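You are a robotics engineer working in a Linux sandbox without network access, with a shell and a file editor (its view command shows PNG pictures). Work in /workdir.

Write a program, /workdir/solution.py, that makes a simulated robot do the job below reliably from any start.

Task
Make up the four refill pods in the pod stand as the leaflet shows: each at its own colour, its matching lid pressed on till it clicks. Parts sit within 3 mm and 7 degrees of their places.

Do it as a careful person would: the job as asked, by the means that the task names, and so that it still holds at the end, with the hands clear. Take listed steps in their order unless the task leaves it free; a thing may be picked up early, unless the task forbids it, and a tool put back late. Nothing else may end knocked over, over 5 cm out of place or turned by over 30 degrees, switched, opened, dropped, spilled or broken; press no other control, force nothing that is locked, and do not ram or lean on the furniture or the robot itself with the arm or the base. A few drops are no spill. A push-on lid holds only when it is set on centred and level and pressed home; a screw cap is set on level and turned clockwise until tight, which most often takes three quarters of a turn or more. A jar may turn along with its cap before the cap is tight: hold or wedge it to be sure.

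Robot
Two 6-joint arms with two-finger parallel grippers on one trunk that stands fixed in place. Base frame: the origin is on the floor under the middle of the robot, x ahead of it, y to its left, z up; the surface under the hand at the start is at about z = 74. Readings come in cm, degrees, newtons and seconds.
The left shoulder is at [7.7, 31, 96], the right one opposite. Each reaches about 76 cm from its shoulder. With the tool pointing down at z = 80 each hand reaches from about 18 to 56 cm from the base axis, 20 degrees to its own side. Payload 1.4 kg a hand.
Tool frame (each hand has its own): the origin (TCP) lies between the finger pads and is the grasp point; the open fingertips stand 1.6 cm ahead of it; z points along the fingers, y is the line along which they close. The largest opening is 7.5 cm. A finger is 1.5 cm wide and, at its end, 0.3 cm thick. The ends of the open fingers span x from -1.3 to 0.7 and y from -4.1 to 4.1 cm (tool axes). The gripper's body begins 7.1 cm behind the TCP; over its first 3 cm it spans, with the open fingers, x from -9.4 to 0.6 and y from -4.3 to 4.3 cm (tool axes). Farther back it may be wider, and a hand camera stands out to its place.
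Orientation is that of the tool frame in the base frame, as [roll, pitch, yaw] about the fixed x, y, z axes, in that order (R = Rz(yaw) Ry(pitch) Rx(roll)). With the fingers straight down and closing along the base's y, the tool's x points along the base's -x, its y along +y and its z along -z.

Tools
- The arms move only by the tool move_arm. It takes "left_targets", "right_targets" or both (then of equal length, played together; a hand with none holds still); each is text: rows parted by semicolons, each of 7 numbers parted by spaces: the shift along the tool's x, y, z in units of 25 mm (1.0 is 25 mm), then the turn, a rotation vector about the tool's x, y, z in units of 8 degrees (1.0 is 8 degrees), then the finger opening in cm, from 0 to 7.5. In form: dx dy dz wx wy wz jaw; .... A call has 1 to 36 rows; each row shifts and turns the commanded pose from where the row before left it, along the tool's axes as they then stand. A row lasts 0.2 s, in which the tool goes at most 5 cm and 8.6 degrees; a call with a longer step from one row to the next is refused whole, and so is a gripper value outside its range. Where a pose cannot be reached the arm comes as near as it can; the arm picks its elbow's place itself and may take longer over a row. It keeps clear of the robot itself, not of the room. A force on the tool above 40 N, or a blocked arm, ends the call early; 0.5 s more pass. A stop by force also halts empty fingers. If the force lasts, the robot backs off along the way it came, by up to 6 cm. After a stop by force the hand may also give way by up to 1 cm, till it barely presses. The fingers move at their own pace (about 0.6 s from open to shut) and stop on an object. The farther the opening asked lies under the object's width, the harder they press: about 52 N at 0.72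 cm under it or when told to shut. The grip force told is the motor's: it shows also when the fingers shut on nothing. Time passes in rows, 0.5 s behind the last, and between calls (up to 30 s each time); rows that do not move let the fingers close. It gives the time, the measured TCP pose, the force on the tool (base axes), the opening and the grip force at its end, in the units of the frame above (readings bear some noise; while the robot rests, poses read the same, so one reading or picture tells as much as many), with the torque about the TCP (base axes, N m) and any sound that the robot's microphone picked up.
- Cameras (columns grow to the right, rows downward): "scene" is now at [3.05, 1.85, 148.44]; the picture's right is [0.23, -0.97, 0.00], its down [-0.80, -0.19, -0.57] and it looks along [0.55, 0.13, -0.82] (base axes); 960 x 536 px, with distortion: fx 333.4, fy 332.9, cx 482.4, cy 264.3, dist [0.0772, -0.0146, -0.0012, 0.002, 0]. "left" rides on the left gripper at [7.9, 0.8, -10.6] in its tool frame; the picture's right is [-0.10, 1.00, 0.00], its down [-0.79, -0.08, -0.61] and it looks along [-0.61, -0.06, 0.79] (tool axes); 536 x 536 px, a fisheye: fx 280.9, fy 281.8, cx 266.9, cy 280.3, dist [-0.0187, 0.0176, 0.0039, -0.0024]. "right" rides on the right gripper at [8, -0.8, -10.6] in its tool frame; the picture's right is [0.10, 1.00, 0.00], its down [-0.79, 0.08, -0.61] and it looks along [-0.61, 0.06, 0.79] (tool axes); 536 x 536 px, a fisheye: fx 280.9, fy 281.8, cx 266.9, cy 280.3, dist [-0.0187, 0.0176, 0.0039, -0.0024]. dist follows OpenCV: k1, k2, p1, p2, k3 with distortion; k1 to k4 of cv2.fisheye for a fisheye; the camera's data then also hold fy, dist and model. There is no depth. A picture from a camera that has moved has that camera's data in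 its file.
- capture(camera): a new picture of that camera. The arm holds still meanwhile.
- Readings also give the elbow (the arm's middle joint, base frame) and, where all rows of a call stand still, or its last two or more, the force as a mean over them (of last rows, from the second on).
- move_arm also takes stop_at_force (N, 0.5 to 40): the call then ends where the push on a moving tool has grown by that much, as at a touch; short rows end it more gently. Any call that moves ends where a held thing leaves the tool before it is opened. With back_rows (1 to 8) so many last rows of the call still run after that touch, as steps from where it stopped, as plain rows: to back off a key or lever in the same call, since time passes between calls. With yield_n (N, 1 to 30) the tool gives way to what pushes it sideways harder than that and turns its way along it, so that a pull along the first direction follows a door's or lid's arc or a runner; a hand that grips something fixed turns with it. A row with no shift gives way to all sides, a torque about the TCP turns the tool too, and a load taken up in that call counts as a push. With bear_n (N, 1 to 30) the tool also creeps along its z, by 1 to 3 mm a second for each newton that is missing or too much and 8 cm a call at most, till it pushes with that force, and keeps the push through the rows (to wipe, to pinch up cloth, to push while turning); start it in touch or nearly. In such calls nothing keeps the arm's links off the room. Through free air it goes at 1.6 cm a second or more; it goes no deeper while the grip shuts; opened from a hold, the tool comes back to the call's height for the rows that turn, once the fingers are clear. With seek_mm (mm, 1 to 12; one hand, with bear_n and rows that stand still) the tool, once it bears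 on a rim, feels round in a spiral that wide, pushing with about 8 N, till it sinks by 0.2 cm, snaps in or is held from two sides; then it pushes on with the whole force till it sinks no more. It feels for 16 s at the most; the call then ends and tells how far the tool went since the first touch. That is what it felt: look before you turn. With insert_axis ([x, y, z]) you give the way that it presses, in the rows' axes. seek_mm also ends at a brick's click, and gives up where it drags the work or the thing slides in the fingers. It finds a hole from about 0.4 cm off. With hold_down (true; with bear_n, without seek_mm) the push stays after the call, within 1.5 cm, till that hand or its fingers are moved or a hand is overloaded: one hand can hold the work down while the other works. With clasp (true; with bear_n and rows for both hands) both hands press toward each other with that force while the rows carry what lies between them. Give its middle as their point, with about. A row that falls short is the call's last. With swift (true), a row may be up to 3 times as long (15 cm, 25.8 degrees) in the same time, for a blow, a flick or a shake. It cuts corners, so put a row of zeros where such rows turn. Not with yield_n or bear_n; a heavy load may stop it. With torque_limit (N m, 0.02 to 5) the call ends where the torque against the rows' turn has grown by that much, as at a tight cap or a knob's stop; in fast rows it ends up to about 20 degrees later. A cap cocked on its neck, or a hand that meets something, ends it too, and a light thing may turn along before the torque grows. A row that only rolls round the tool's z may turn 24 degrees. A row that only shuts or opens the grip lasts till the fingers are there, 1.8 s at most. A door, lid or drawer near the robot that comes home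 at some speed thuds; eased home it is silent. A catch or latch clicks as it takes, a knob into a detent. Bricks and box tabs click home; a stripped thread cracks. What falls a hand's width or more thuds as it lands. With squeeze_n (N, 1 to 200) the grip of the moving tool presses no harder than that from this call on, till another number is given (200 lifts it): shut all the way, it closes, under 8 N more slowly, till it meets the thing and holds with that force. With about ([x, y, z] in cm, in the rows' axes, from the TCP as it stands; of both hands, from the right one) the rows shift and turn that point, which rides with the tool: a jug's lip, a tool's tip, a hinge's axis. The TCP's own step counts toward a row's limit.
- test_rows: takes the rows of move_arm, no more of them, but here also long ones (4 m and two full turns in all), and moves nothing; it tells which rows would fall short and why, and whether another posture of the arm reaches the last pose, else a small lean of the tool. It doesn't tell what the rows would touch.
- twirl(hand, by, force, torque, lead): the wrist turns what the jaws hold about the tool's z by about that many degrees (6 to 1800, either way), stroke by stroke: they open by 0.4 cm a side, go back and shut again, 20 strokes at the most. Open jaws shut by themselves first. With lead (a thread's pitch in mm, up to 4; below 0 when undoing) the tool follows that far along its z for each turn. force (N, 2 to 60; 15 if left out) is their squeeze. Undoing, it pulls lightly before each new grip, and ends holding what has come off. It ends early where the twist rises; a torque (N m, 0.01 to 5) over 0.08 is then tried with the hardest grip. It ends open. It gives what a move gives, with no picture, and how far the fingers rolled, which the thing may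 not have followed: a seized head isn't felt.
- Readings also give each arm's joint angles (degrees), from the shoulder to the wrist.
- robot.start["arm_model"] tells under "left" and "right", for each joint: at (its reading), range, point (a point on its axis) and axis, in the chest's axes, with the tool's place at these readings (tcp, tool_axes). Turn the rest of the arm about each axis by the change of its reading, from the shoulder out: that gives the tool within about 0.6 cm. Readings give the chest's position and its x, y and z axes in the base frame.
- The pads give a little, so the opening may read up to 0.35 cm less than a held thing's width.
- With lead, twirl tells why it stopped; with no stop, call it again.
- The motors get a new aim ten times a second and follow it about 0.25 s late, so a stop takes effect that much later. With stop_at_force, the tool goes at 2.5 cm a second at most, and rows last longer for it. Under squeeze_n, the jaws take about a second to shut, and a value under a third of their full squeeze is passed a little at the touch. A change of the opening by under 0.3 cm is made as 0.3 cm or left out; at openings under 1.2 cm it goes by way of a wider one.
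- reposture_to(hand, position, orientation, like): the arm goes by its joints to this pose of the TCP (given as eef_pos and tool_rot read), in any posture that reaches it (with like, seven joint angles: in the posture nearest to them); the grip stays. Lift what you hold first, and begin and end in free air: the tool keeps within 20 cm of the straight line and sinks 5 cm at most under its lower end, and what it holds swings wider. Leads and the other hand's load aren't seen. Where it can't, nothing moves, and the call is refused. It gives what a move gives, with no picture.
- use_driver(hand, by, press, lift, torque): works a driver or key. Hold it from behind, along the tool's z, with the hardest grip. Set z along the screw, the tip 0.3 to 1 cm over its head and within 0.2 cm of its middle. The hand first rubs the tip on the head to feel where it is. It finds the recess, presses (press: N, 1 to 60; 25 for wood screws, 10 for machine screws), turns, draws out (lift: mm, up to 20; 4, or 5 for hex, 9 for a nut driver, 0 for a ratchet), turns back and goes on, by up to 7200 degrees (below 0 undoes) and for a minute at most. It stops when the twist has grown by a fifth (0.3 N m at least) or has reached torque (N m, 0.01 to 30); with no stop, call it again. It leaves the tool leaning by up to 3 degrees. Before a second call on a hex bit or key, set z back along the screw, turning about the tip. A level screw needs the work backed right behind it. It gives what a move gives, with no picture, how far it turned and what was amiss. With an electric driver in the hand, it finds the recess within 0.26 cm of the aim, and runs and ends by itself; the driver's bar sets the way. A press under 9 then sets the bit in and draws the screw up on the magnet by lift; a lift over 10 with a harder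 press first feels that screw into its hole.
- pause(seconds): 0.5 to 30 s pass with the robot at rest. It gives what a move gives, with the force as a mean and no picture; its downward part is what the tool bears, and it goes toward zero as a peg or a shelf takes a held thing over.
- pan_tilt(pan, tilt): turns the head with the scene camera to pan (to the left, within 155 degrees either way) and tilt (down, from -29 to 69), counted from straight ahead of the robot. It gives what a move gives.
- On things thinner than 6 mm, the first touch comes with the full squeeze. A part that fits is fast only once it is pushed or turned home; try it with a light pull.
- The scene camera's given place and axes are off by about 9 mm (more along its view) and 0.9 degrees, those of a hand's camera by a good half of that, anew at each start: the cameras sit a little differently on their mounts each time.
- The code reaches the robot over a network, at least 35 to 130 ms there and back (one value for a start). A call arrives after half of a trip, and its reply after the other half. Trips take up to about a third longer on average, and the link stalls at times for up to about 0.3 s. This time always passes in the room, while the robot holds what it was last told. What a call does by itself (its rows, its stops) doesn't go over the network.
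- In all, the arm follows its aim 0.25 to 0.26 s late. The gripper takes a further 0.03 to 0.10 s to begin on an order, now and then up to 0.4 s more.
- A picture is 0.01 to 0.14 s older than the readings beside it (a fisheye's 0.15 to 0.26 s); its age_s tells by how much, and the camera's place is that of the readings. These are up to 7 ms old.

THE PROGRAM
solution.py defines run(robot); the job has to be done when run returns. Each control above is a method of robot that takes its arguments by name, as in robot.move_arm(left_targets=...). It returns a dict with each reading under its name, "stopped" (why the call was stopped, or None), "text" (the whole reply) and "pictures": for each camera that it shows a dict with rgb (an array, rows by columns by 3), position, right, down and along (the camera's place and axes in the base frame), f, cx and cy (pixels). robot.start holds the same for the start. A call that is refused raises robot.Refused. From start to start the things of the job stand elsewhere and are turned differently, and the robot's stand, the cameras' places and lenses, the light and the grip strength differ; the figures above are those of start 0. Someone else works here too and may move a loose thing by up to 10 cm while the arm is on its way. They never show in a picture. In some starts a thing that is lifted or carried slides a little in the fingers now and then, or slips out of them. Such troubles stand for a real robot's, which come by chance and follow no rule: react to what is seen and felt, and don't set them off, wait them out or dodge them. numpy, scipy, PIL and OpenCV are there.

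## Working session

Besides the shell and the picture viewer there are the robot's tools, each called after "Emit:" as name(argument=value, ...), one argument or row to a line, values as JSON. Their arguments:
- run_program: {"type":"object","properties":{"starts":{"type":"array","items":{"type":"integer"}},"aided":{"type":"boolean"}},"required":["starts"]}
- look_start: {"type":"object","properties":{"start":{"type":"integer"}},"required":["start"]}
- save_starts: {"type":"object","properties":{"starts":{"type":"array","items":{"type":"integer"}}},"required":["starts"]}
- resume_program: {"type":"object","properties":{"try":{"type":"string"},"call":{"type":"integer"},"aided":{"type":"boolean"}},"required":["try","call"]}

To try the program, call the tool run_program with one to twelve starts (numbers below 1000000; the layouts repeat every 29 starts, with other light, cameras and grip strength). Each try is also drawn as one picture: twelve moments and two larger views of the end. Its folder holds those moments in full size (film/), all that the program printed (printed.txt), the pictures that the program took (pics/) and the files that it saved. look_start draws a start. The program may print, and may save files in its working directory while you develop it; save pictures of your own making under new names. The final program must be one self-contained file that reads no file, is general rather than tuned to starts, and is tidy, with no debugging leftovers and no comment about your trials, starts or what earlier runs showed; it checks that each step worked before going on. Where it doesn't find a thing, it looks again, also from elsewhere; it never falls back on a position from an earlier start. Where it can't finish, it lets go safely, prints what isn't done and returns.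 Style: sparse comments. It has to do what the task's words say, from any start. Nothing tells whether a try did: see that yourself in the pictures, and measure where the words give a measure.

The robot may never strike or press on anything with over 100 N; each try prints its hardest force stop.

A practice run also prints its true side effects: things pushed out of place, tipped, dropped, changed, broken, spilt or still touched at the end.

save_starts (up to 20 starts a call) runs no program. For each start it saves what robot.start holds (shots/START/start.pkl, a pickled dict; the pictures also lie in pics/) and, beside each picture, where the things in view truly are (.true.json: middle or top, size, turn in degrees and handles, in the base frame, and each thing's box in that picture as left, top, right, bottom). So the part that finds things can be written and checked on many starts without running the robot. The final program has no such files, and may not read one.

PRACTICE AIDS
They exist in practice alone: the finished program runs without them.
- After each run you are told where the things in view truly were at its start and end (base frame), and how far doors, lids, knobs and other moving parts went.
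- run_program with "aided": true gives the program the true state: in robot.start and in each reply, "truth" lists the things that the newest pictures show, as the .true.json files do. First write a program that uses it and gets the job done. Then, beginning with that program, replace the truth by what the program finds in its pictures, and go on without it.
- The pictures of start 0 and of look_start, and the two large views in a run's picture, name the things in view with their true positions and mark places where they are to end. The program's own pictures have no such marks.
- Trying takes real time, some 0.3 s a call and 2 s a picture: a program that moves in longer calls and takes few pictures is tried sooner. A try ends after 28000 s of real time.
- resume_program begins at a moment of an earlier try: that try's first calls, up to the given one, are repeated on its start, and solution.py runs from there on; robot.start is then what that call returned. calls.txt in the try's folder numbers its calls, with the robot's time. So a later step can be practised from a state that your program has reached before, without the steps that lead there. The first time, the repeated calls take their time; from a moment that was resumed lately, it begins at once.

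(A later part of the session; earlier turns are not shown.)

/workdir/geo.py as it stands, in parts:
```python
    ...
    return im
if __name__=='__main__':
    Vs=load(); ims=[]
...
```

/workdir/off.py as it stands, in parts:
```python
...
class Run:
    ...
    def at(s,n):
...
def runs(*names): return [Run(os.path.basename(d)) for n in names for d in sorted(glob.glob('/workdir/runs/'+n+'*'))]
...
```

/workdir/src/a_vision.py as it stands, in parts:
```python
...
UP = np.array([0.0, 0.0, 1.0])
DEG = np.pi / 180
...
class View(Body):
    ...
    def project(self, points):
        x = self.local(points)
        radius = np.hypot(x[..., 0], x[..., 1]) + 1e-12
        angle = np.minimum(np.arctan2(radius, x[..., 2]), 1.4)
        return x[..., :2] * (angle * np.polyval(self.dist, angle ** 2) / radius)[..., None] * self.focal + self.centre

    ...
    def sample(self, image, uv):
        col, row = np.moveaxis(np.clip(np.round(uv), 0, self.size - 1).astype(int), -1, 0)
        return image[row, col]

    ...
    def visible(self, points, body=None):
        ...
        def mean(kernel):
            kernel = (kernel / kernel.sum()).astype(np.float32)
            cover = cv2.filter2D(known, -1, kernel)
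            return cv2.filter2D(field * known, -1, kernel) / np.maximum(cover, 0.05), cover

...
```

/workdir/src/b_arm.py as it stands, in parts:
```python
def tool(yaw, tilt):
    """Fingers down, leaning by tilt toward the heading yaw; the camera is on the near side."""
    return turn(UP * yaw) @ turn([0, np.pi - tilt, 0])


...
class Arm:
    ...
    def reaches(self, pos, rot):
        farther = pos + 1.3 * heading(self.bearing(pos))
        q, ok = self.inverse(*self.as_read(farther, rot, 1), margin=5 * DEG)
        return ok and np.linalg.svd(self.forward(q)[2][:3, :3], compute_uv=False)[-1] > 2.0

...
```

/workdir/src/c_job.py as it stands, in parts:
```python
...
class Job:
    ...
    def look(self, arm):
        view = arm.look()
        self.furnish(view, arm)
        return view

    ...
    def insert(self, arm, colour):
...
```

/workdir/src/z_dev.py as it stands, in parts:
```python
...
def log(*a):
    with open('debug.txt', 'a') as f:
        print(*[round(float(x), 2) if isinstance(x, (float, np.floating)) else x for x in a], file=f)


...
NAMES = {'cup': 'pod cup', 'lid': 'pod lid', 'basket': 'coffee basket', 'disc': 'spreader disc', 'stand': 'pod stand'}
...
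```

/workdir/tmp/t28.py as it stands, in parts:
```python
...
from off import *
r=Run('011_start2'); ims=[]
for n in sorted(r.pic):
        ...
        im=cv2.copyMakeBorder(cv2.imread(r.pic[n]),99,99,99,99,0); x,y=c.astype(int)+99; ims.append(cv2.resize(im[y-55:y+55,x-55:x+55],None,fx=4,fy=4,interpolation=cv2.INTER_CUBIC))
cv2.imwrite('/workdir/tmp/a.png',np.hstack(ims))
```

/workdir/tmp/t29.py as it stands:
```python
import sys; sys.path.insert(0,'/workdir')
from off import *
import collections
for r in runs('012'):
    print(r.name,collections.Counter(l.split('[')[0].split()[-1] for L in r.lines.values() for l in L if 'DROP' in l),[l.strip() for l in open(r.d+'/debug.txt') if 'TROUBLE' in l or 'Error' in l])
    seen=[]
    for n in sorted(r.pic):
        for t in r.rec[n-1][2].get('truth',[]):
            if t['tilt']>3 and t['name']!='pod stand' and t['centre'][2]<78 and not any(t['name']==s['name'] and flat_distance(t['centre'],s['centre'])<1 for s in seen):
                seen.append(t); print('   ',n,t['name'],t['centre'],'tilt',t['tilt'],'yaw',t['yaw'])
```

Emit:
run_program(
  starts=[6,14,26,27,28],
  aided=true,
)

```text
start 6: the program ran to its end; ended at 698 s after 428 calls; force stops 0; side effects: none; picture: runs/013_start6/film.png
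truly, at the start (base frame, cm): pod stand middle [41.6, 22.3, 75.8], turned 11.0 degrees; pod cup middle [51.4, 44.5, 76.1], turned 2.0 degrees; coffee basket middle [43.2, 59.3, 76.3], turned 2.0 degrees; spreader disc middle [43.6, 3.1, 74.6], turned 152.0 degrees; pod cup middle [42.9, 66.9, 76.1], turned 2.0 degrees; coffee basket middle [43.8, 44.1, 76.3], turned 2.0 degrees; spreader disc middle [43.6, -18.6, 75.0], turned 1.0 degrees; pod cup middle [43.5, 51.7, 76.1], turned 2.0 degrees; coffee basket middle [50.5, 67.2, 76.3], turned 2.0 degrees; spreader disc middle [51.0, -10.9, 75.0], turned 1.0 degrees; pod cup middle [50.8, 59.6, 76.1], turned 2.0 degrees; coffee basket middle [50.4, 50.9, 76.3], turned -80.0 degrees; spreader disc middle [51.4, -26.1, 75.0], turned 1.0 degrees; pod lid middle [43.8, -26.2, 75.6], turned 1.0 degrees; pod lid middle [50.9, -3.3, 75.6], turned 1.0 degrees; pod lid middle [43.4, -11.0, 75.6], turned 1.0 degrees
truly, at the end (base frame, cm): pod stand middle [41.6, 22.3, 75.8], turned 11.0 degrees; pod cup middle [30.2, 20.2, 77.7], turned -39.0 degrees; pod cup middle [37.8, 21.6, 77.7], turned -58.0 degrees; pod cup middle [45.4, 23.0, 77.7], turned -38.0 degrees; pod cup middle [53.2, 24.5, 77.7], turned -38.0 degrees; pod lid middle [30.2, 20.2, 80.0], turned 67.0 degrees; pod lid middle [37.8, 21.6, 80.0], turned 22.0 degrees; pod lid middle [45.4, 23.0, 80.0], turned 55.0 degrees; pod lid middle [53.2, 24.5, 80.0], turned 80.0 degrees; pod tray middle [47.1, 55.7, 74.6], turned -88.0 degrees; pod lid tray middle [47.3, -14.7, 74.6], turned -89.0 degrees
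closed: ['blue', 'green', 'red', 'yellow']

start 14: the program ran to its end; ended at 659 s after 415 calls; force stops 0; side effects: none; picture: runs/013_start14/film.png
truly, at the start (base frame, cm): pod stand middle [48.5, 19.3, 75.8], turned 61.0 degrees; pod cup middle [50.2, 42.9, 76.1], turned -5.0 degrees; coffee basket middle [44.0, 58.8, 76.3], turned -5.0 degrees; spreader disc middle [43.5, -2.1, 75.0], turned 0.0 degrees; pod cup middle [44.7, 66.3, 76.1], turned -5.0 degrees; coffee basket middle [42.6, 43.6, 76.3], turned -5.0 degrees; spreader disc middle [43.5, -17.3, 75.0], turned 0.0 degrees; pod cup middle [43.3, 51.2, 76.1], turned -5.0 degrees; coffee basket middle [52.3, 65.6, 76.3], turned -5.0 degrees; spreader disc middle [51.1, -9.7, 75.0], turned 0.0 degrees; pod cup middle [51.6, 58.1, 76.1], turned -5.0 degrees; coffee basket middle [52.1, 51.0, 76.3], turned 20.0 degrees; spreader disc middle [51.1, -24.9, 75.0], turned 0.0 degrees; pod lid middle [43.5, -24.9, 75.6], turned 0.0 degrees; pod lid middle [52.0, -3.0, 75.6], turned 106.0 degrees; pod lid middle [43.5, -9.7, 75.6], turned 0.0 degrees
truly, at the end (base frame, cm): pod stand middle [48.5, 19.3, 75.8], turned 61.0 degrees; pod cup middle [42.9, 9.1, 77.7], turned -51.0 degrees; pod cup middle [46.6, 15.9, 77.7], turned -69.0 degrees; coffee basket middle [42.9, 9.1, 78.2], turned -54.0 degrees; pod cup middle [50.4, 22.8, 77.7], turned -45.0 degrees; pod cup middle [54.1, 29.6, 77.7], turned -39.0 degrees; spreader disc middle [42.9, 9.1, 80.1], turned 36.0 degrees; pod lid middle [42.9, 9.1, 80.0], turned 38.0 degrees; pod lid middle [46.6, 15.9, 80.1], turned 149.0 degrees; pod lid middle [50.4, 22.8, 80.0], turned 38.0 degrees; pod lid middle [54.1, 29.5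, 80.1], turned 81.0 degrees; pod tray middle [47.4, 54.6, 74.6], turned -95.0 degrees; pod lid tray middle [47.3, -13.5, 74.6], turned -90.0 degrees
blue pod: the disc did not go in
closed: ['blue', 'green', 'red', 'yellow']

start 26: the program ran to its end; ended at 587 s after 374 calls; force stops 0; side effects: none; picture: runs/013_start26/film.png
truly, at the start (base frame, cm): pod stand middle [40.6, 6.4, 75.8], turned -1.0 degrees; pod cup middle [53.6, 31.6, 76.1], turned 2.0 degrees; coffee basket middle [45.6, 46.6, 76.3], turned 2.0 degrees; spreader disc middle [43.5, -12.1, 75.0], turned 0.0 degrees; pod cup middle [45.3, 54.2, 76.1], turned 2.0 degrees; coffee basket middle [46.0, 31.4, 76.3], turned 2.0 degrees; spreader disc middle [43.5, -27.3, 75.0], turned 0.0 degrees; pod cup middle [45.8, 39.0, 76.1], turned 2.0 degrees; coffee basket middle [52.9, 54.4, 76.3], turned 2.0 degrees; spreader disc middle [51.1, -19.7, 75.0], turned 0.0 degrees; pod cup middle [53.2, 46.8, 76.1], turned 2.0 degrees; coffee basket middle [53.4, 39.2, 76.3], turned 2.0 degrees; spreader disc middle [51.1, -34.9, 75.0], turned 0.0 degrees; pod lid middle [43.5, -34.9, 75.6], turned 0.0 degrees; pod lid middle [51.1, -12.1, 75.6], turned 0.0 degrees; pod lid middle [43.5, -19.7, 75.6], turned 0.0 degrees
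truly, at the end (base frame, cm): pod stand middle [40.6, 6.4, 75.8], turned -1.0 degrees; pod cup middle [29.0, 6.6, 77.7], turned -46.0 degrees; coffee basket middle [36.8, 6.6, 78.2], turned -59.0 degrees; pod cup middle [36.8, 6.5, 77.7], turned -68.0 degrees; pod cup middle [44.6, 6.4, 77.7], turned -44.0 degrees; spreader disc middle [44.6, 6.5, 80.1], turned 31.0 degrees; pod cup middle [52.4, 6.2, 77.7], turned -46.0 degrees; coffee basket middle [44.6, 6.4, 78.2], turned -43.0 degrees; spreader disc middle [36.9, 6.6, 80.1], turned 57.0 degrees; pod lid middle [29.0, 6.6, 80.1], turned 65.0 degrees; pod lid middle [36.8, 6.5, 80.0], turned 28.0 degrees; pod lid middle [44.6, 6.4, 80.0], turned 29.0 degrees; pod lid middle [52.4, 6.2, 80.0], turned 67.0 degrees; pod lid tray middle [47.3, -23.5, 74.6], turned -90.0 degrees; pod tray middle [49.5, 42.9, 74.6], turned -88.0 degrees
closed: ['blue', 'green', 'red', 'yellow']

start 27: the program ran to its end; ended at 655 s after 403 calls; force stops 0; side effects: none; picture: runs/013_start27/film.png
truly, at the start (base frame, cm): pod stand middle [40.6, 3.9, 75.8], turned -159.0 degrees; pod cup middle [52.8, 30.8, 76.1], turned 15.0 degrees; coffee basket middle [41.2, 42.1, 76.3], turned -114.0 degrees; spreader disc middle [41.7, -17.9, 75.0], turned -135.0 degrees; pod cup middle [39.4, 50.7, 76.1], turned 15.0 degrees; coffee basket middle [45.5, 28.8, 76.3], turned 15.0 degrees; spreader disc middle [43.5, -32.3, 75.0], turned 0.0 degrees; pod cup middle [43.5, 36.1, 76.1], turned 15.0 degrees; coffee basket middle [46.7, 52.8, 76.3], turned 15.0 degrees; spreader disc middle [51.1, -24.7, 75.0], turned 0.0 degrees; pod cup middle [48.8, 45.5, 76.1], turned 15.0 degrees; coffee basket middle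 [52.2, 40.0, 76.3], turned 178.0 degrees; spreader disc middle [51.1, -39.9, 75.0], turned 0.0 degrees; pod lid middle [43.5, -39.9, 75.6], turned 0.0 degrees; pod lid middle [51.1, -17.1, 75.6], turned 0.0 degrees; pod lid middle [43.5, -24.7, 75.6], turned 0.0 degrees
truly, at the end (base frame, cm): pod stand middle [40.6, 3.9, 75.8], turned -159.0 degrees; pod cup middle [51.5, 8.2, 77.7], turned -12.0 degrees; pod cup middle [44.3, 5.4, 77.7], turned -48.0 degrees; coffee basket middle [37.0, 2.5, 78.2], turned -27.0 degrees; spreader disc middle [37.0, 2.5, 80.1], turned 48.0 degrees; pod cup middle [37.0, 2.5, 77.7], turned -37.0 degrees; coffee basket middle [44.3, 5.3, 78.2], turned -47.0 degrees; spreader disc middle [44.2, 5.4, 80.1], turned 50.0 degrees; pod cup middle [29.7, -0.3, 77.7], turned -59.0 degrees; pod lid middle [51.5, 8.2, 80.0], turned 75.0 degrees; pod lid middle [44.3, 5.4, 80.0], turned 26.0 degrees; pod lid middle [37.0, 2.5, 80.0], turned 38.0 degrees; pod lid middle [29.7, -0.3, 80.0], turned 54.0 degrees; pod tray middle [46.1, 40.8, 74.6], turned -75.0 degrees; pod lid tray middle [47.3, -28.5, 74.6], turned -90.0 degrees
blue pod: the basket slipped out of the hand
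yellow pod: the disc did not go in
closed: ['blue', 'green', 'red', 'yellow']

start 28: the program ran to its end; ended at 675 s after 421 calls; force stops 0; side effects: none; picture: runs/013_start28/film.png
truly, at the start (base frame, cm): pod stand middle [40.5, 18.7, 75.8], turned 130.0 degrees; pod cup middle [51.0, 42.3, 76.1], turned 6.0 degrees; coffee basket middle [41.9, 56.6, 76.3], turned 6.0 degrees; spreader disc middle [43.5, -2.1, 75.0], turned 0.0 degrees; pod cup middle [41.1, 64.2, 76.1], turned 6.0 degrees; coffee basket middle [43.4, 41.5, 76.3], turned 6.0 degrees; spreader disc middle [43.5, -17.3, 75.0], turned 0.0 degrees; pod cup middle [42.7, 49.1, 76.1], turned 6.0 degrees; coffee basket middle [48.7, 65.0, 76.3], turned 6.0 degrees; spreader disc middle [52.8, -10.4, 75.0], turned -49.0 degrees; pod cup middle [49.5, 57.4, 76.1], turned 6.0 degrees; coffee basket middle [50.2, 49.9, 76.3], turned 6.0 degrees; spreader disc middle [51.1, -24.9, 75.0], turned 0.0 degrees; pod lid middle [43.5, -24.9, 75.6], turned 0.0 degrees; pod lid middle [51.8, -3.1, 75.6], turned 171.0 degrees; pod lid middle [43.5, -9.7, 75.6], turned 0.0 degrees
truly, at the end (base frame, cm): pod stand middle [40.5, 18.7, 75.8], turned 130.0 degrees; pod cup middle [48.0, 9.7, 77.7], turned -36.0 degrees; pod cup middle [43.0, 15.7, 77.7], turned -58.0 degrees; pod cup middle [37.9, 21.7, 77.7], turned -37.0 degrees; pod cup middle [32.9, 27.7, 77.7], turned -32.0 degrees; pod lid middle [48.0, 9.7, 80.0], turned 65.0 degrees; pod lid middle [43.0, 15.7, 80.0], turned -145.0 degrees; pod lid middle [37.9, 21.7, 80.0], turned 32.0 degrees; pod lid middle [32.9, 27.7, 80.0], turned 74.0 degrees; pod tray middle [46.1, 53.3, 74.6], turned -84.0 degrees;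 pod lid tray middle [47.3, -13.5, 74.6], turned -90.0 degrees
closed: ['blue', 'green', 'red', 'yellow']
```

```bash
cd /workdir && for s in 14 27; do echo == $s; grep -n -B9 -A3 "TROUBLE" runs/013_start$s/debug.txt | cut -c1-200; done
```

```text
== 14
118-#160 parts left moved [-0.02  0.   -0.07] [0.25 0.04 0.03] | green lid 42.8 -10.0 74.60 m0.95; disc 50.7 -10.4 74.32 m0.94; disc 42.8 -2.6 74.45 m0.88
119-#163 parts left moved [-0.01 -0.   -0.08] [0.25 0.16 0.03] | green lid 42.7 -10.2 74.59 m0.98; yellow lid 51.1 -3.4 74.49 m0.92; disc 50.7 -10.5 74.26 m0.90; disc 42.7 -2.7 74.47 m0.89
120-#164 settle [ 0.05 -0.15  0.26] F [-0.3 -0.3  0. ] w 2.46
121-#165 settle [-0.09 -0.08 -0.05] F [0.2 0.  0.3] w 2.46
122-#166 grip 1.06 25.9
123-#169 stand [47.77 19.   73.99] 61.74 m 0.94 52 moved [-0.03 -0.01  0.12] [ 0.06 -0.02 -0.02]
124-#169 held disc [53.27 29.06 81.42] lean [-0.35 -0.34] m 0.88 43 moved [-0.03  0.01  0.02] TRUE [54.0, 29.4] [81.4, 82.7] tilt 1
125-#175 settle [ 0.05 -0.   -0.03] F [-0.2  1.   0.1] w 1.06
126-#177 settle [-0.18 -0.08  0.3 ] F [-2.5 -1.   7.8] w 1.06
127:#178 TROUBLE the disc did not go in
128-#181 stand [47.81 19.12 73.99] 61.92 m 0.94 55 moved [-0.01 -0.01  0.09] [-0.04  0.01 -0.01]
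129-#181 held disc [53.41 29.29 81.6 ] lean [0.08 0.23] m 0.88 42 moved [-0.01  0.    0.02] TRUE [54.1, 29.5] [81.6, 82.9] tilt 0
130-#182 settle [ 0.04  0.02 -0.04] F [-0.4 -0.5 -0.3] w 1.06
== 27
99-#130 stand [40.09  3.46 74.01] -158.01 m 0.98 164 moved [-0.    0.01 -0.12] [0.28 0.01 0.01]
100-#130 pod basket [36.52  1.95 76.38] lean [-0.03  0.89] m 0.99 85 moved [-0.01  0.01  0.03] TRUE [37.0, 2.5] [76.3, 80.1] tilt 0
101-
102-#130 PLAN left basket [40.9  42.48 74.4 ] -> blue tilt 8.0 swing 0.0 t None
103-#133 parts left moved [-0.  0. -0.] [0.   0.04 0.  ] | basket 40.7 42.4 74.44 m0.93
104-#134 settle [-0.04 -0.1   0.08] F [-1.  -0.3  0.6] w 5.15
105-#135 settle [ 0.03  0.01 -0.03] F [-1.5 -1.7  1.4] w 5.15
106-#136 grip 3.71 15.7
107-   #137 ['stopped in row 6 (left hand): the held thing left the tool; the commanded pose is now the measured one']
108:#138 TROUBLE the basket slipped out of the hand
109-#141 parts left moved [ 0. -0. -0.] [-0.03 -0.    0.  ] | basket 39.8 47.2 74.92 m1.00
110-
111-#141 PLAN left basket [40.06 47.44 74.4 ] -> blue tilt 8.0 swing 0.0 t None
--
151-#200 settle [ 0.04 -0.02  0.15] F [0.  0.3 0.2] w 2.57
152-#201 settle [ 0.03 -0.03  0.05] F [ 0.6 -1.   0.4] w 2.57
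153-#202 grip 1.09 14.9
154-#205 stand [40.36  3.76 74.01] -157.0 m 0.9 71 moved [-0.21 -0.29 -0.32] [-0.13 -0.69 -0.38]
155-#205 held disc [43.48  4.7  80.51] lean [-0.28  0.52] m 0.8 41 moved [0.01 0.03 0.03] TRUE [43.7, 4.7] [80.5, 81.8] tilt 1
156-#208 stand [40.37  3.74 74.  ] -157.0 m 0.91 77 moved [ 0.    0.03 -0.  ] [-0.06 -0.42  0.07]
157-#208 held disc [44.09  5.39 81.44] lean [-0.39  0.06] m 0.98 42 moved [-0.02 -0.02  0.02] TRUE [44.3, 5.4] [81.5, 82.7] tilt 0
158-#212 settle [ 0.03 -0.03  0.03] F [-1.3 -1.2 -0.4] w 1.09
159-#213 settle [-0.19 -0.13  0.36] F [-0.9 -1.   6.5] w 1.09
160:#214 TROUBLE the disc did not go in
161-#217 held disc [33.79 -9.99 79.  ] lean [0.77 0.17] m 0.67 42 moved [-0.   -0.01  0.01] TRUE [34.2, -9.9] [78.8, 80.1] tilt 1
162-#217 held disc [ 33.7  -10.06  79.05] lean [4.26 2.81] m 0.75 44 moved [-0.06 -0.05  0.05] TRUE [34.2, -9.9] [78.8, 80.1] tilt 1
163-#219 settle [-0.02  0.04  0.15] F [ 0.1 -0.2  3.8] w 1.09
```

```bash
cd /workdir && cat > tmp/t30.py <<'E'
import sys; sys.path.insert(0,'/workdir')
from off import *
import re
for r in runs(*sys.argv[1:]):
    out=[]
    for n in sorted(r.lines):
        L=r.lines[n]
        if any(' held ' in l for l in L) and not any(' stand ' in l for l in L):
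            for l in L:
                m=re.search(r'held (.*?) \[(.*?)\] lean \[(.*?)\] m (\S+) (\d+).*tilt (\S+)',l)
                if m and float(m[2].split()[2])<80.2 and float(m[2].split()[2])>78.5 : out.append('%d %s z%s l%.1f m%s t%s'%(n,m[1][-4:],m[2].split()[2],np.linalg.norm(np.array(m[3].split(),float)),m[4],m[6]))
    print(r.name,' | '.join(out))
E
python tmp/t30.py 013
```

```text
013_start14 185 disc z79.39 l0.2 m0.95 t1 | 199 disc z78.89 l0.1 m0.54 t0 | 199 disc z78.89 l4.0 m0.64 t0 | 220 disc z79.37 l0.2 m0.94 t1 | 236 disc z79.02 l0.1 m0.62 t1 | 236 disc z79.11 l1.2 m0.62 t1 | 259 disc z79.69 l0.2 m1.0 t1 | 283 disc z79.7 l0.2 m0.7 t9 | 297  lid z79.38 l1.0 m0.08 t0 | 297  lid z79.47 l1.0 m0.91 t0 | 319  lid z79. l0.2 m0.72 t0 | 319  lid z79.1 l1.2 m0.71 t0 | 341  lid z78.79 l0.9 m0.85 t0 | 361  lid z78.51 l0.7 m0.83 t0 | 380  lid z78.9 l0.8 m0.81 t0 | 402  lid z79. l0.2 m0.77 t1 | 402  lid z78.97 l0.3 m0.75 t1
013_start26 172 disc z79.03 l0.3 m0.64 t0 | 172 disc z79.08 l0.7 m0.67 t0 | 191 disc z79.6 l0.3 m0.7 t0 | 191 disc z80. l5.6 m0.2 t0 | 210 disc z79.55 l0.8 m0.92 t1 | 230 disc z79.53 l0.4 m0.56 t0 | 230 disc z79.12 l5.7 m0.57 t0 | 247 disc z79.52 l0.1 m0.74 t0 | 247 disc z79.05 l2.0 m0.36 t0 | 260  lid z78.78 l0.5 m0.79 t0 | 260  lid z78.7 l0.9 m0.88 t0 | 284  lid z78.94 l2.4 m0.88 t0 | 310  lid z78.9 l0.4 m0.87 t1 | 339  lid z78.99 l1.9 m0.84 t3 | 369  lid z79.01 l0.1 m0.76 t0 | 369  lid z79.16 l1.4 m0.86 t0
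013_start27 171 disc z79.02 l0.4 m0.72 t1 | 171 disc z78.92 l1.1 m0.72 t1 | 191 disc z79.45 l0.2 m0.78 t0 | 191 disc z78.93 l1.2 m0.4 t0 | 217 disc z79. l0.8 m0.67 t1 | 217 disc z79.05 l5.1 m0.75 t1 | 236 disc z79.59 l0.3 m0.75 t1 | 236 disc z79.63 l3.9 m0.44 t1 | 258 disc z79.52 l0.6 m0.79 t1 | 258 disc z79.21 l2.0 m0.33 t1 | 276 disc z79.64 l0.2 m0.65 t1 | 276 disc z79.3 l4.8 m0.54 t1 | 289  lid z78.9 l0.8 m0.91 t1 | 314  lid z78.99 l0.7 m0.7 t1 | 314  lid z79.08 l1.5 m0.78 t1 | 341  lid z78.95 l0.5 m0.8 t0 | 341  lid z79.11 l0.8 m0.88 t0 | 367  lid z79.07 l0.7 m0.77 t1 | 367  lid z79.28 l2.1 m0.83 t1 | 392  lid z79.1 l1.0 m0.78 t0 | 392  lid z79.36 l2.0 m0.83 t0
013_start28 168 disc z79.66 l0.1 m1.0 t0 | 185 disc z79. l0.4 m0.62 t1 | 185 disc z78.82 l3.2 m0.69 t1 | 203 disc z79.46 l0.2 m0.96 t1 | 217 disc z78.95 l0.4 m0.71 t0 | 217 disc z78.67 l0.9 m0.76 t0 | 235 disc z79.47 l0.4 m1.0 t1 | 249 disc z78.98 l0.3 m0.71 t1 | 249 disc z78.88 l1.3 m0.79 t1 | 267 disc z79.47 l0.2 m0.96 t1 | 281  lid z79.02 l0.7 m0.78 t0 | 281  lid z78.94 l1.2 m0.88 t0 | 300  lid z78.9 l0.7 m0.65 t1 | 300  lid z79.17 l2.1 m0.74 t1 | 320  lid z79.24 l0.4 m0.92 t0 | 340  lid z78.92 l1.0 m0.76 t1 | 340  lid z79.18 l1.7 m0.77 t1 | 369  lid z78.97 l0.5 m0.85 t1 | 388  lid z78.74 l0.5 m0.82 t1 | 411  lid z78.89 l0.7 m0.7 t1 | 411  lid z79.02 l0.4 m0.71 t1
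013_start6 173 disc z79.47 l0.2 m0.9 t1 | 187 disc z78.86 l0.9 m0.7 t1 | 187 disc z78.9 l2.6 m0.81 t1 | 205 disc z79.48 l0.3 m1.0 t1 | 222 disc z79.12 l0.1 m0.63 t0 | 222 disc z78.75 l7.1 m0.75 t0 | 245 disc z79.68 l0.3 m0.9 t0 | 259 disc z78.72 l0.2 m0.74 t1 | 259 disc z78.64 l4.3 m0.7 t1 | 279 disc z79.74 l0.3 m1.0 t1 | 293  lid z78.95 l0.3 m0.84 t0 | 314  lid z78.96 l1.7 m0.66 t4 | 314  lid z79.31 l4.7 m0.58 t4 | 354  lid z79.1 l0.6 m0.79 t1 | 354  lid z79.42 l2.3 m0.74 t1 | 379  lid z78.93 l0.7 m0.82 t1 | 398  lid z79.03 l0.4 m0.8 t1 | 398  lid z78.96 l1.1 m0.89 t1 | 418  lid z79. l0.9 m0.84 t0
```

```bash
cd /workdir && python tmp/t29.py && cat > tmp/strays.py <<'E'
import sys; sys.path.insert(0,'/workdir')
from off import *
KIND={v:k for k,v in NAMES.items()}
def cases():
    for r in runs('012','011_start2'):
        for n in sorted(r.pic):
            if n not in r.states: continue
            T=[t for t in r.rec[n-1][2].get('truth',[]) if t['name'] in KIND and t['name']!='pod stand' and t['tilt']>10 and t['centre'][2]<78]
            if T: yield r,n,T
if __name__=='__main__':
    best={}
    for r,n,T in cases():
        job,arm=r.at(n); v=job.look(arm)
        for t in T:
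            c=np.array(t['centre']); d=np.linalg.norm(c-v.pos)
            key=(r.name,t['name'],round(c[0]/2),round(c[1]/2))
            if v.visible(c[None])[0] and abs(d-29)<abs(best.get(key,[99])[0]-29): best[key]=(d,r.pic[n],v.project(c),t,n)
    ims=[]
    for k,(d,p,c,t,n) in best.items():
        im=cv2.copyMakeBorder(cv2.imread(p),99,99,99,99,0); x,y=c.astype(int)+99
        im=cv2.resize(im[y-50:y+50,x-50:x+50],None,fx=3,fy=3,interpolation=cv2.INTER_CUBIC)
        cv2.putText(im,'%s %d %s t%d'%(k[0][-2:],n,k[1][-6:],t['tilt']),(3,15),0,.55,(255,255,255),2); ims.append(im)
    print(t)
    while len(ims)%5: ims.append(ims[0]*0)
    cv2.imwrite('/workdir/tmp/a.png',np.vstack([np.hstack(ims[i:i+5]) for i in range(0,len(ims),5)]))
E
python tmp/strays.py
```

```text
012_start20 Counter({'lid': 4, 'disc': 4, 'basket': 3, 'cup': 3}) ['TROUBLE a basket has left its place']
    25 coffee basket [47.2, 29.1, 76.1] tilt 83 yaw 153.0
    39 coffee basket [46.7, 37.0, 76.3] tilt 180 yaw -26.0
    75 coffee basket [54.7, 52.5, 76.6] tilt 53 yaw -6.0
    171 spreader disc [41.7, -12.1, 74.6] tilt 180 yaw 55.0
012_start22 Counter({'cup': 4, 'disc': 4, 'lid': 4, 'basket': 3}) ['TROUBLE a basket has left its place']
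    17 pod cup [46.0, 41.5, 76.6] tilt 74 yaw -180.0
    28 coffee basket [47.6, 46.3, 77.0] tilt 146 yaw 80.0
    76 pod cup [49.2, 50.1, 76.1] tilt 180 yaw 108.0
    88 pod cup [42.4, 56.3, 76.6] tilt 166 yaw 8.0
012_start23 Counter({'cup': 4, 'lid': 4, 'basket': 3, 'disc': 3}) []
    28 coffee basket [42.9, 43.1, 76.1] tilt 83 yaw -3.0
012_start24 Counter({'cup': 4, 'lid': 4, 'basket': 3, 'disc': 2}) []
    17 coffee basket [44.3, 40.5, 76.1] tilt 83 yaw -30.0
    28 coffee basket [37.7, 63.1, 75.7] tilt 83 yaw -55.0
    39 coffee basket [42.7, 41.6, 76.1] tilt 83 yaw -2.0
    39 coffee basket [47.5, 39.9, 76.1] tilt 83 yaw -116.0
    72 pod cup [45.3, 60.3, 76.6] tilt 74 yaw 20.0
{'name': 'coffee basket', 'centre': [50.3, 51.6, 76.1], 'size': [3.7, 3.7, 3.8], 'yaw': 14.0, 'tilt': 83, 'foot_top_z': [73.8, 78.5]}
```

View /workdir/tmp/a.png

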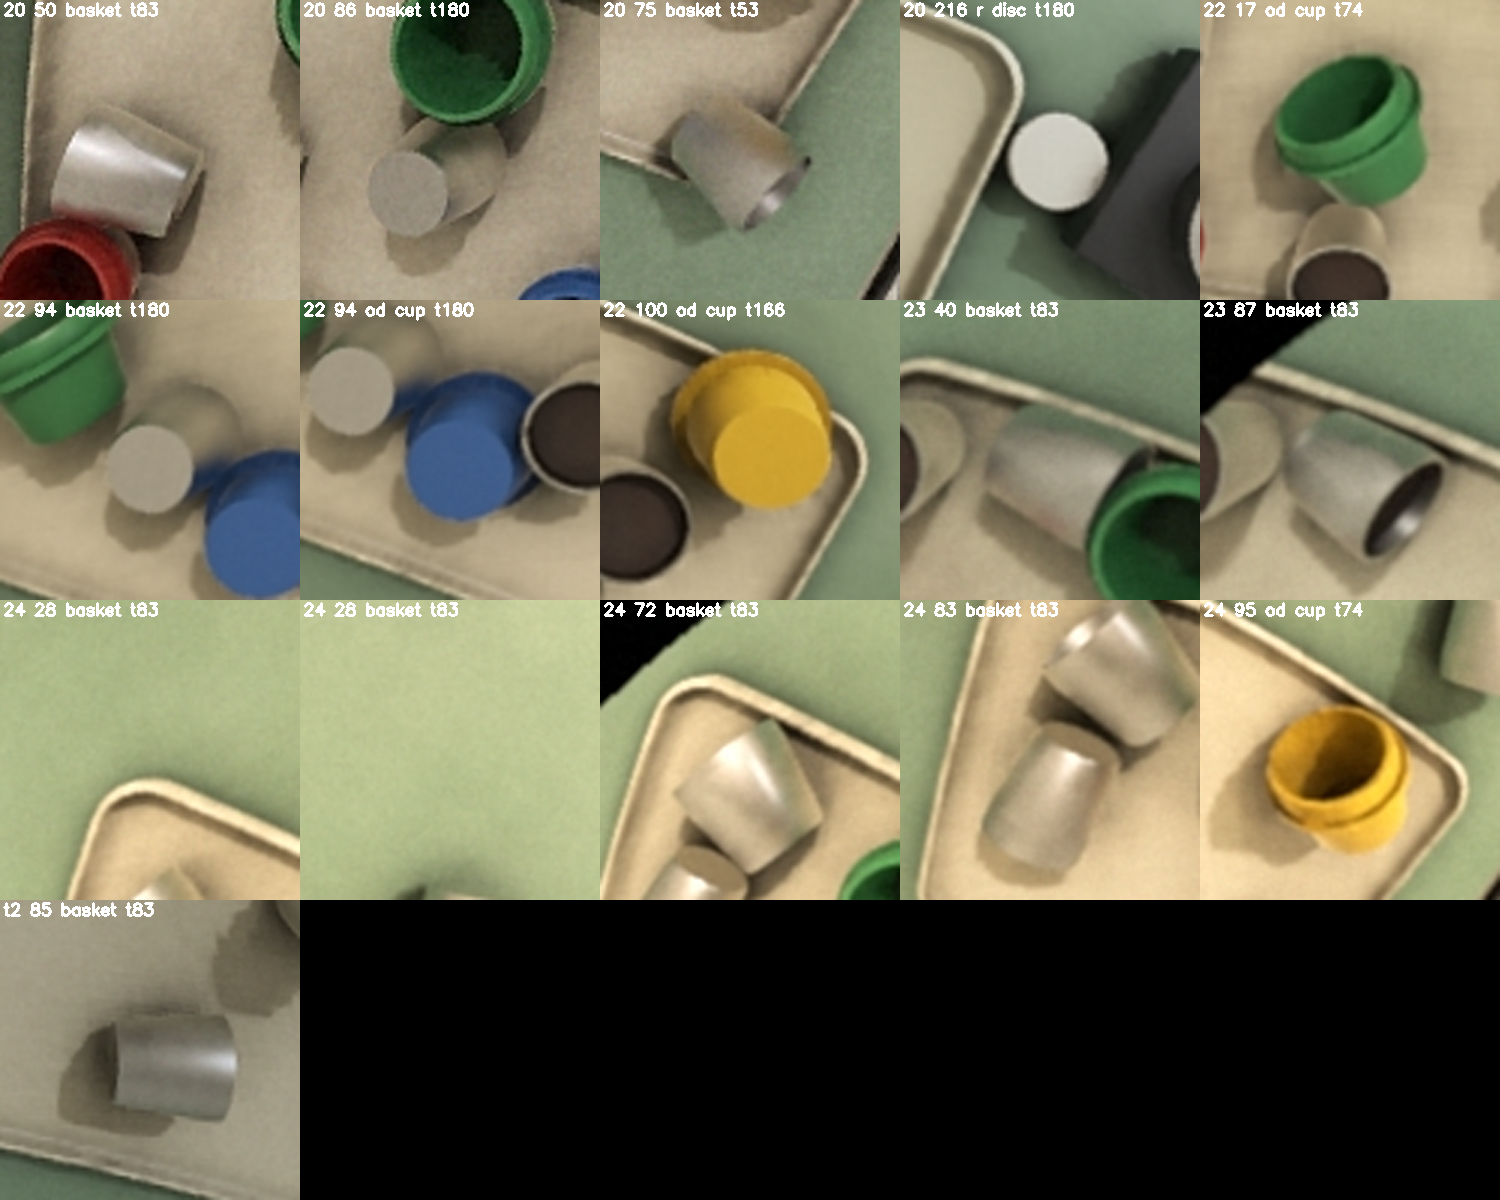

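```bash
cd /workdir && cat > tmp/t31.py <<'E'
import sys; sys.path.insert(0,'/workdir')
from off import *
r=Run('013_start27'); n=sorted(r.states)[20]; job,arm=r.at(n)
print(arm.side,arm.limits/DEG,arm.points[0])
for swing in (0,45,90,135,180):
    out=[]
    for tilt in (-45,-35,-25,-10,10,25,35,45):
        ok=[d for d in range(14,66,2) if all(arm.reaches(arm.points[0]*[1,1,0]+[d,0,z],tool(swing*DEG,tilt*DEG)) for z in (77,83))]
        out.append('%d:%s'%(tilt,(min(ok),max(ok)) if ok else None))
    print(swing,*out)
E
python tmp/t31.py; ls runs/013_start27/film
```

```text
left [[-148.  -88.    2.  -88.    2. -118.]
 [ 173.  118.  175.   88.  178.  118.]] [ 6.01 30.02 91.92]
0 -45:(14, 22) -35:(14, 26) -25:(14, 32) -10:(14, 40) 10:(14, 50) 25:(18, 56) 35:(22, 60) 45:(28, 64)
45 -45:(14, 26) -35:(14, 32) -25:(14, 38) -10:(14, 44) 10:(14, 50) 25:(16, 54) 35:(18, 58) 45:(20, 60)
90 -45:(14, 46) -35:(14, 48) -25:(14, 48) -10:(14, 50) 10:(14, 50) 25:(14, 50) 35:(16, 48) 45:(28, 48)
135 -45:(14, 28) -35:(18, 26) -25:(20, 24) -10:(16, 16) 10:None 25:None 35:None 45:None
180 -45:None -35:None -25:None -10:None 10:None 25:None 35:None 45:None
00_0s.png
01_26s.png
02_63s.png
03_88s.png
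04_116s.png
05_149s.png
06_209s.png
07_268s.png
08_336s.png
09_419s.png
10_579s.png
11_655s.png
```

View /workdir/runs/013_start27/film.png

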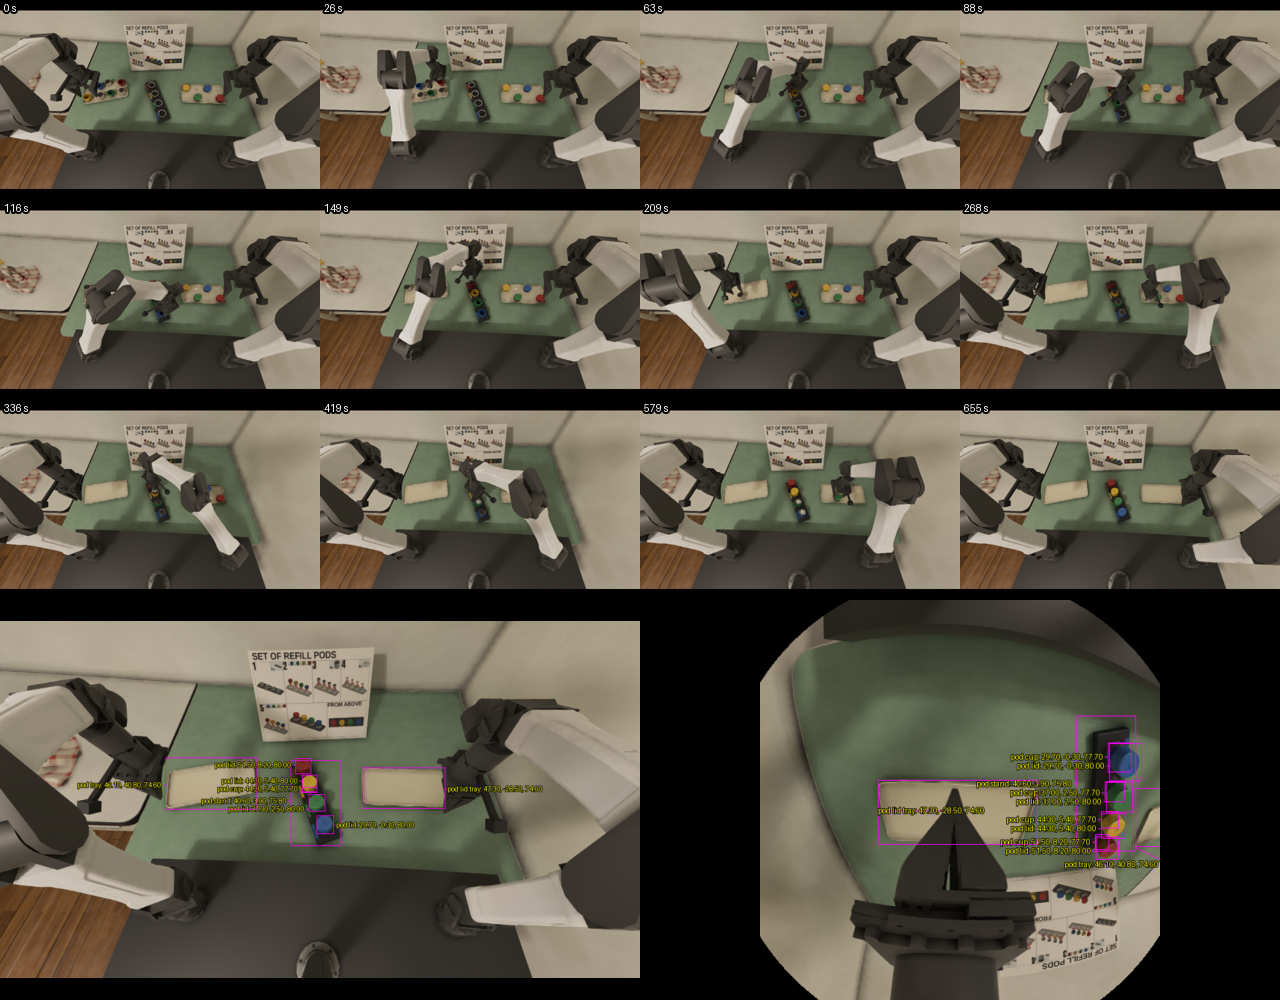

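```bash
cd /workdir && cat > tmp/t32.py <<'E'
import sys; sys.path.insert(0,'/workdir'); sys.path.insert(0,'/workdir/tmp')
from strays import *
ims=[]
for name,n in (('012_start20',86),('012_start22',94),('012_start23',87),('012_start24',83),('011_start2',85)):
    r=Run(name); job,arm=r.at(n); v=job.look(arm)
    T=[t for t in r.truth if t['name']=='coffee basket' and t['tilt']>10]
    c=np.mean([v.project(np.array(t['centre'])) for t in T],0)
    sm=cv2.GaussianBlur(v.rgb,(0,0),0.8); lg=np.log(sm+0.03); red=lg[...,0]-lg[...,1]; blue=lg[...,2]-lg[...,1]
    x,y=c.astype(int)+150
    def crop(a): return cv2.resize(cv2.copyMakeBorder(np.clip(a,0,255).astype(np.uint8),150,150,150,150,0)[y-100:y+100,x-100:x+100],None,fx=1.5,fy=1.5)
    g=lambda a:np.dstack([a]*3)
    ims.append(np.vstack([crop(v.rgb[...,::-1]*110),crop(g((blue+0.35)*600)),crop(g((red+0.25)*500))]))
    for t in T:
        u=v.project(np.array(t['centre'])+UP*1.7); print(name,t['tilt'],'red %.2f blue %.2f light %.2f'%(v.sample(red,u),v.sample(blue,u),v.sample(sm.mean(2),u)),end=' | ')
    ok=(np.abs(red-0.08)<0.08)&(v.free>0)&(blue<-0.15)&(blue>-0.4)&(sm.mean(2)>1.05); print('tray',np.median(red[ok]),np.median(blue[ok]),np.median(sm.mean(2)[ok]))
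cv2.imwrite('/workdir/tmp/a.png',np.hstack(ims))
E
python tmp/t32.py
```

```text
012_start20 83 red -0.04 blue 0.08 light 1.67 | 012_start20 53 red -0.01 blue -0.02 light 1.20 | 012_start20 180 red -0.00 blue -0.01 light 1.16 | tray 0.08081551 -0.25507537 1.1088785
012_start22 180 red 0.01 blue -0.00 light 1.26 | tray 0.092215836 -0.24755755 1.1299962
012_start23 83 red -0.00 blue -0.01 light 1.03 | tray 0.09781149 -0.26629645 1.0991379
012_start24 83 red -0.10 blue 0.13 light 1.62 | 012_start24 83 red -0.01 blue 0.03 light 1.17 | 012_start24 83 red -0.02 blue -0.01 light 1.11 | tray 0.053870365 -0.26146486 1.1336826
011_start2 83 red 0.01 blue -0.01 light 1.11 | tray 0.10093864 -0.21567066 1.1152139
```

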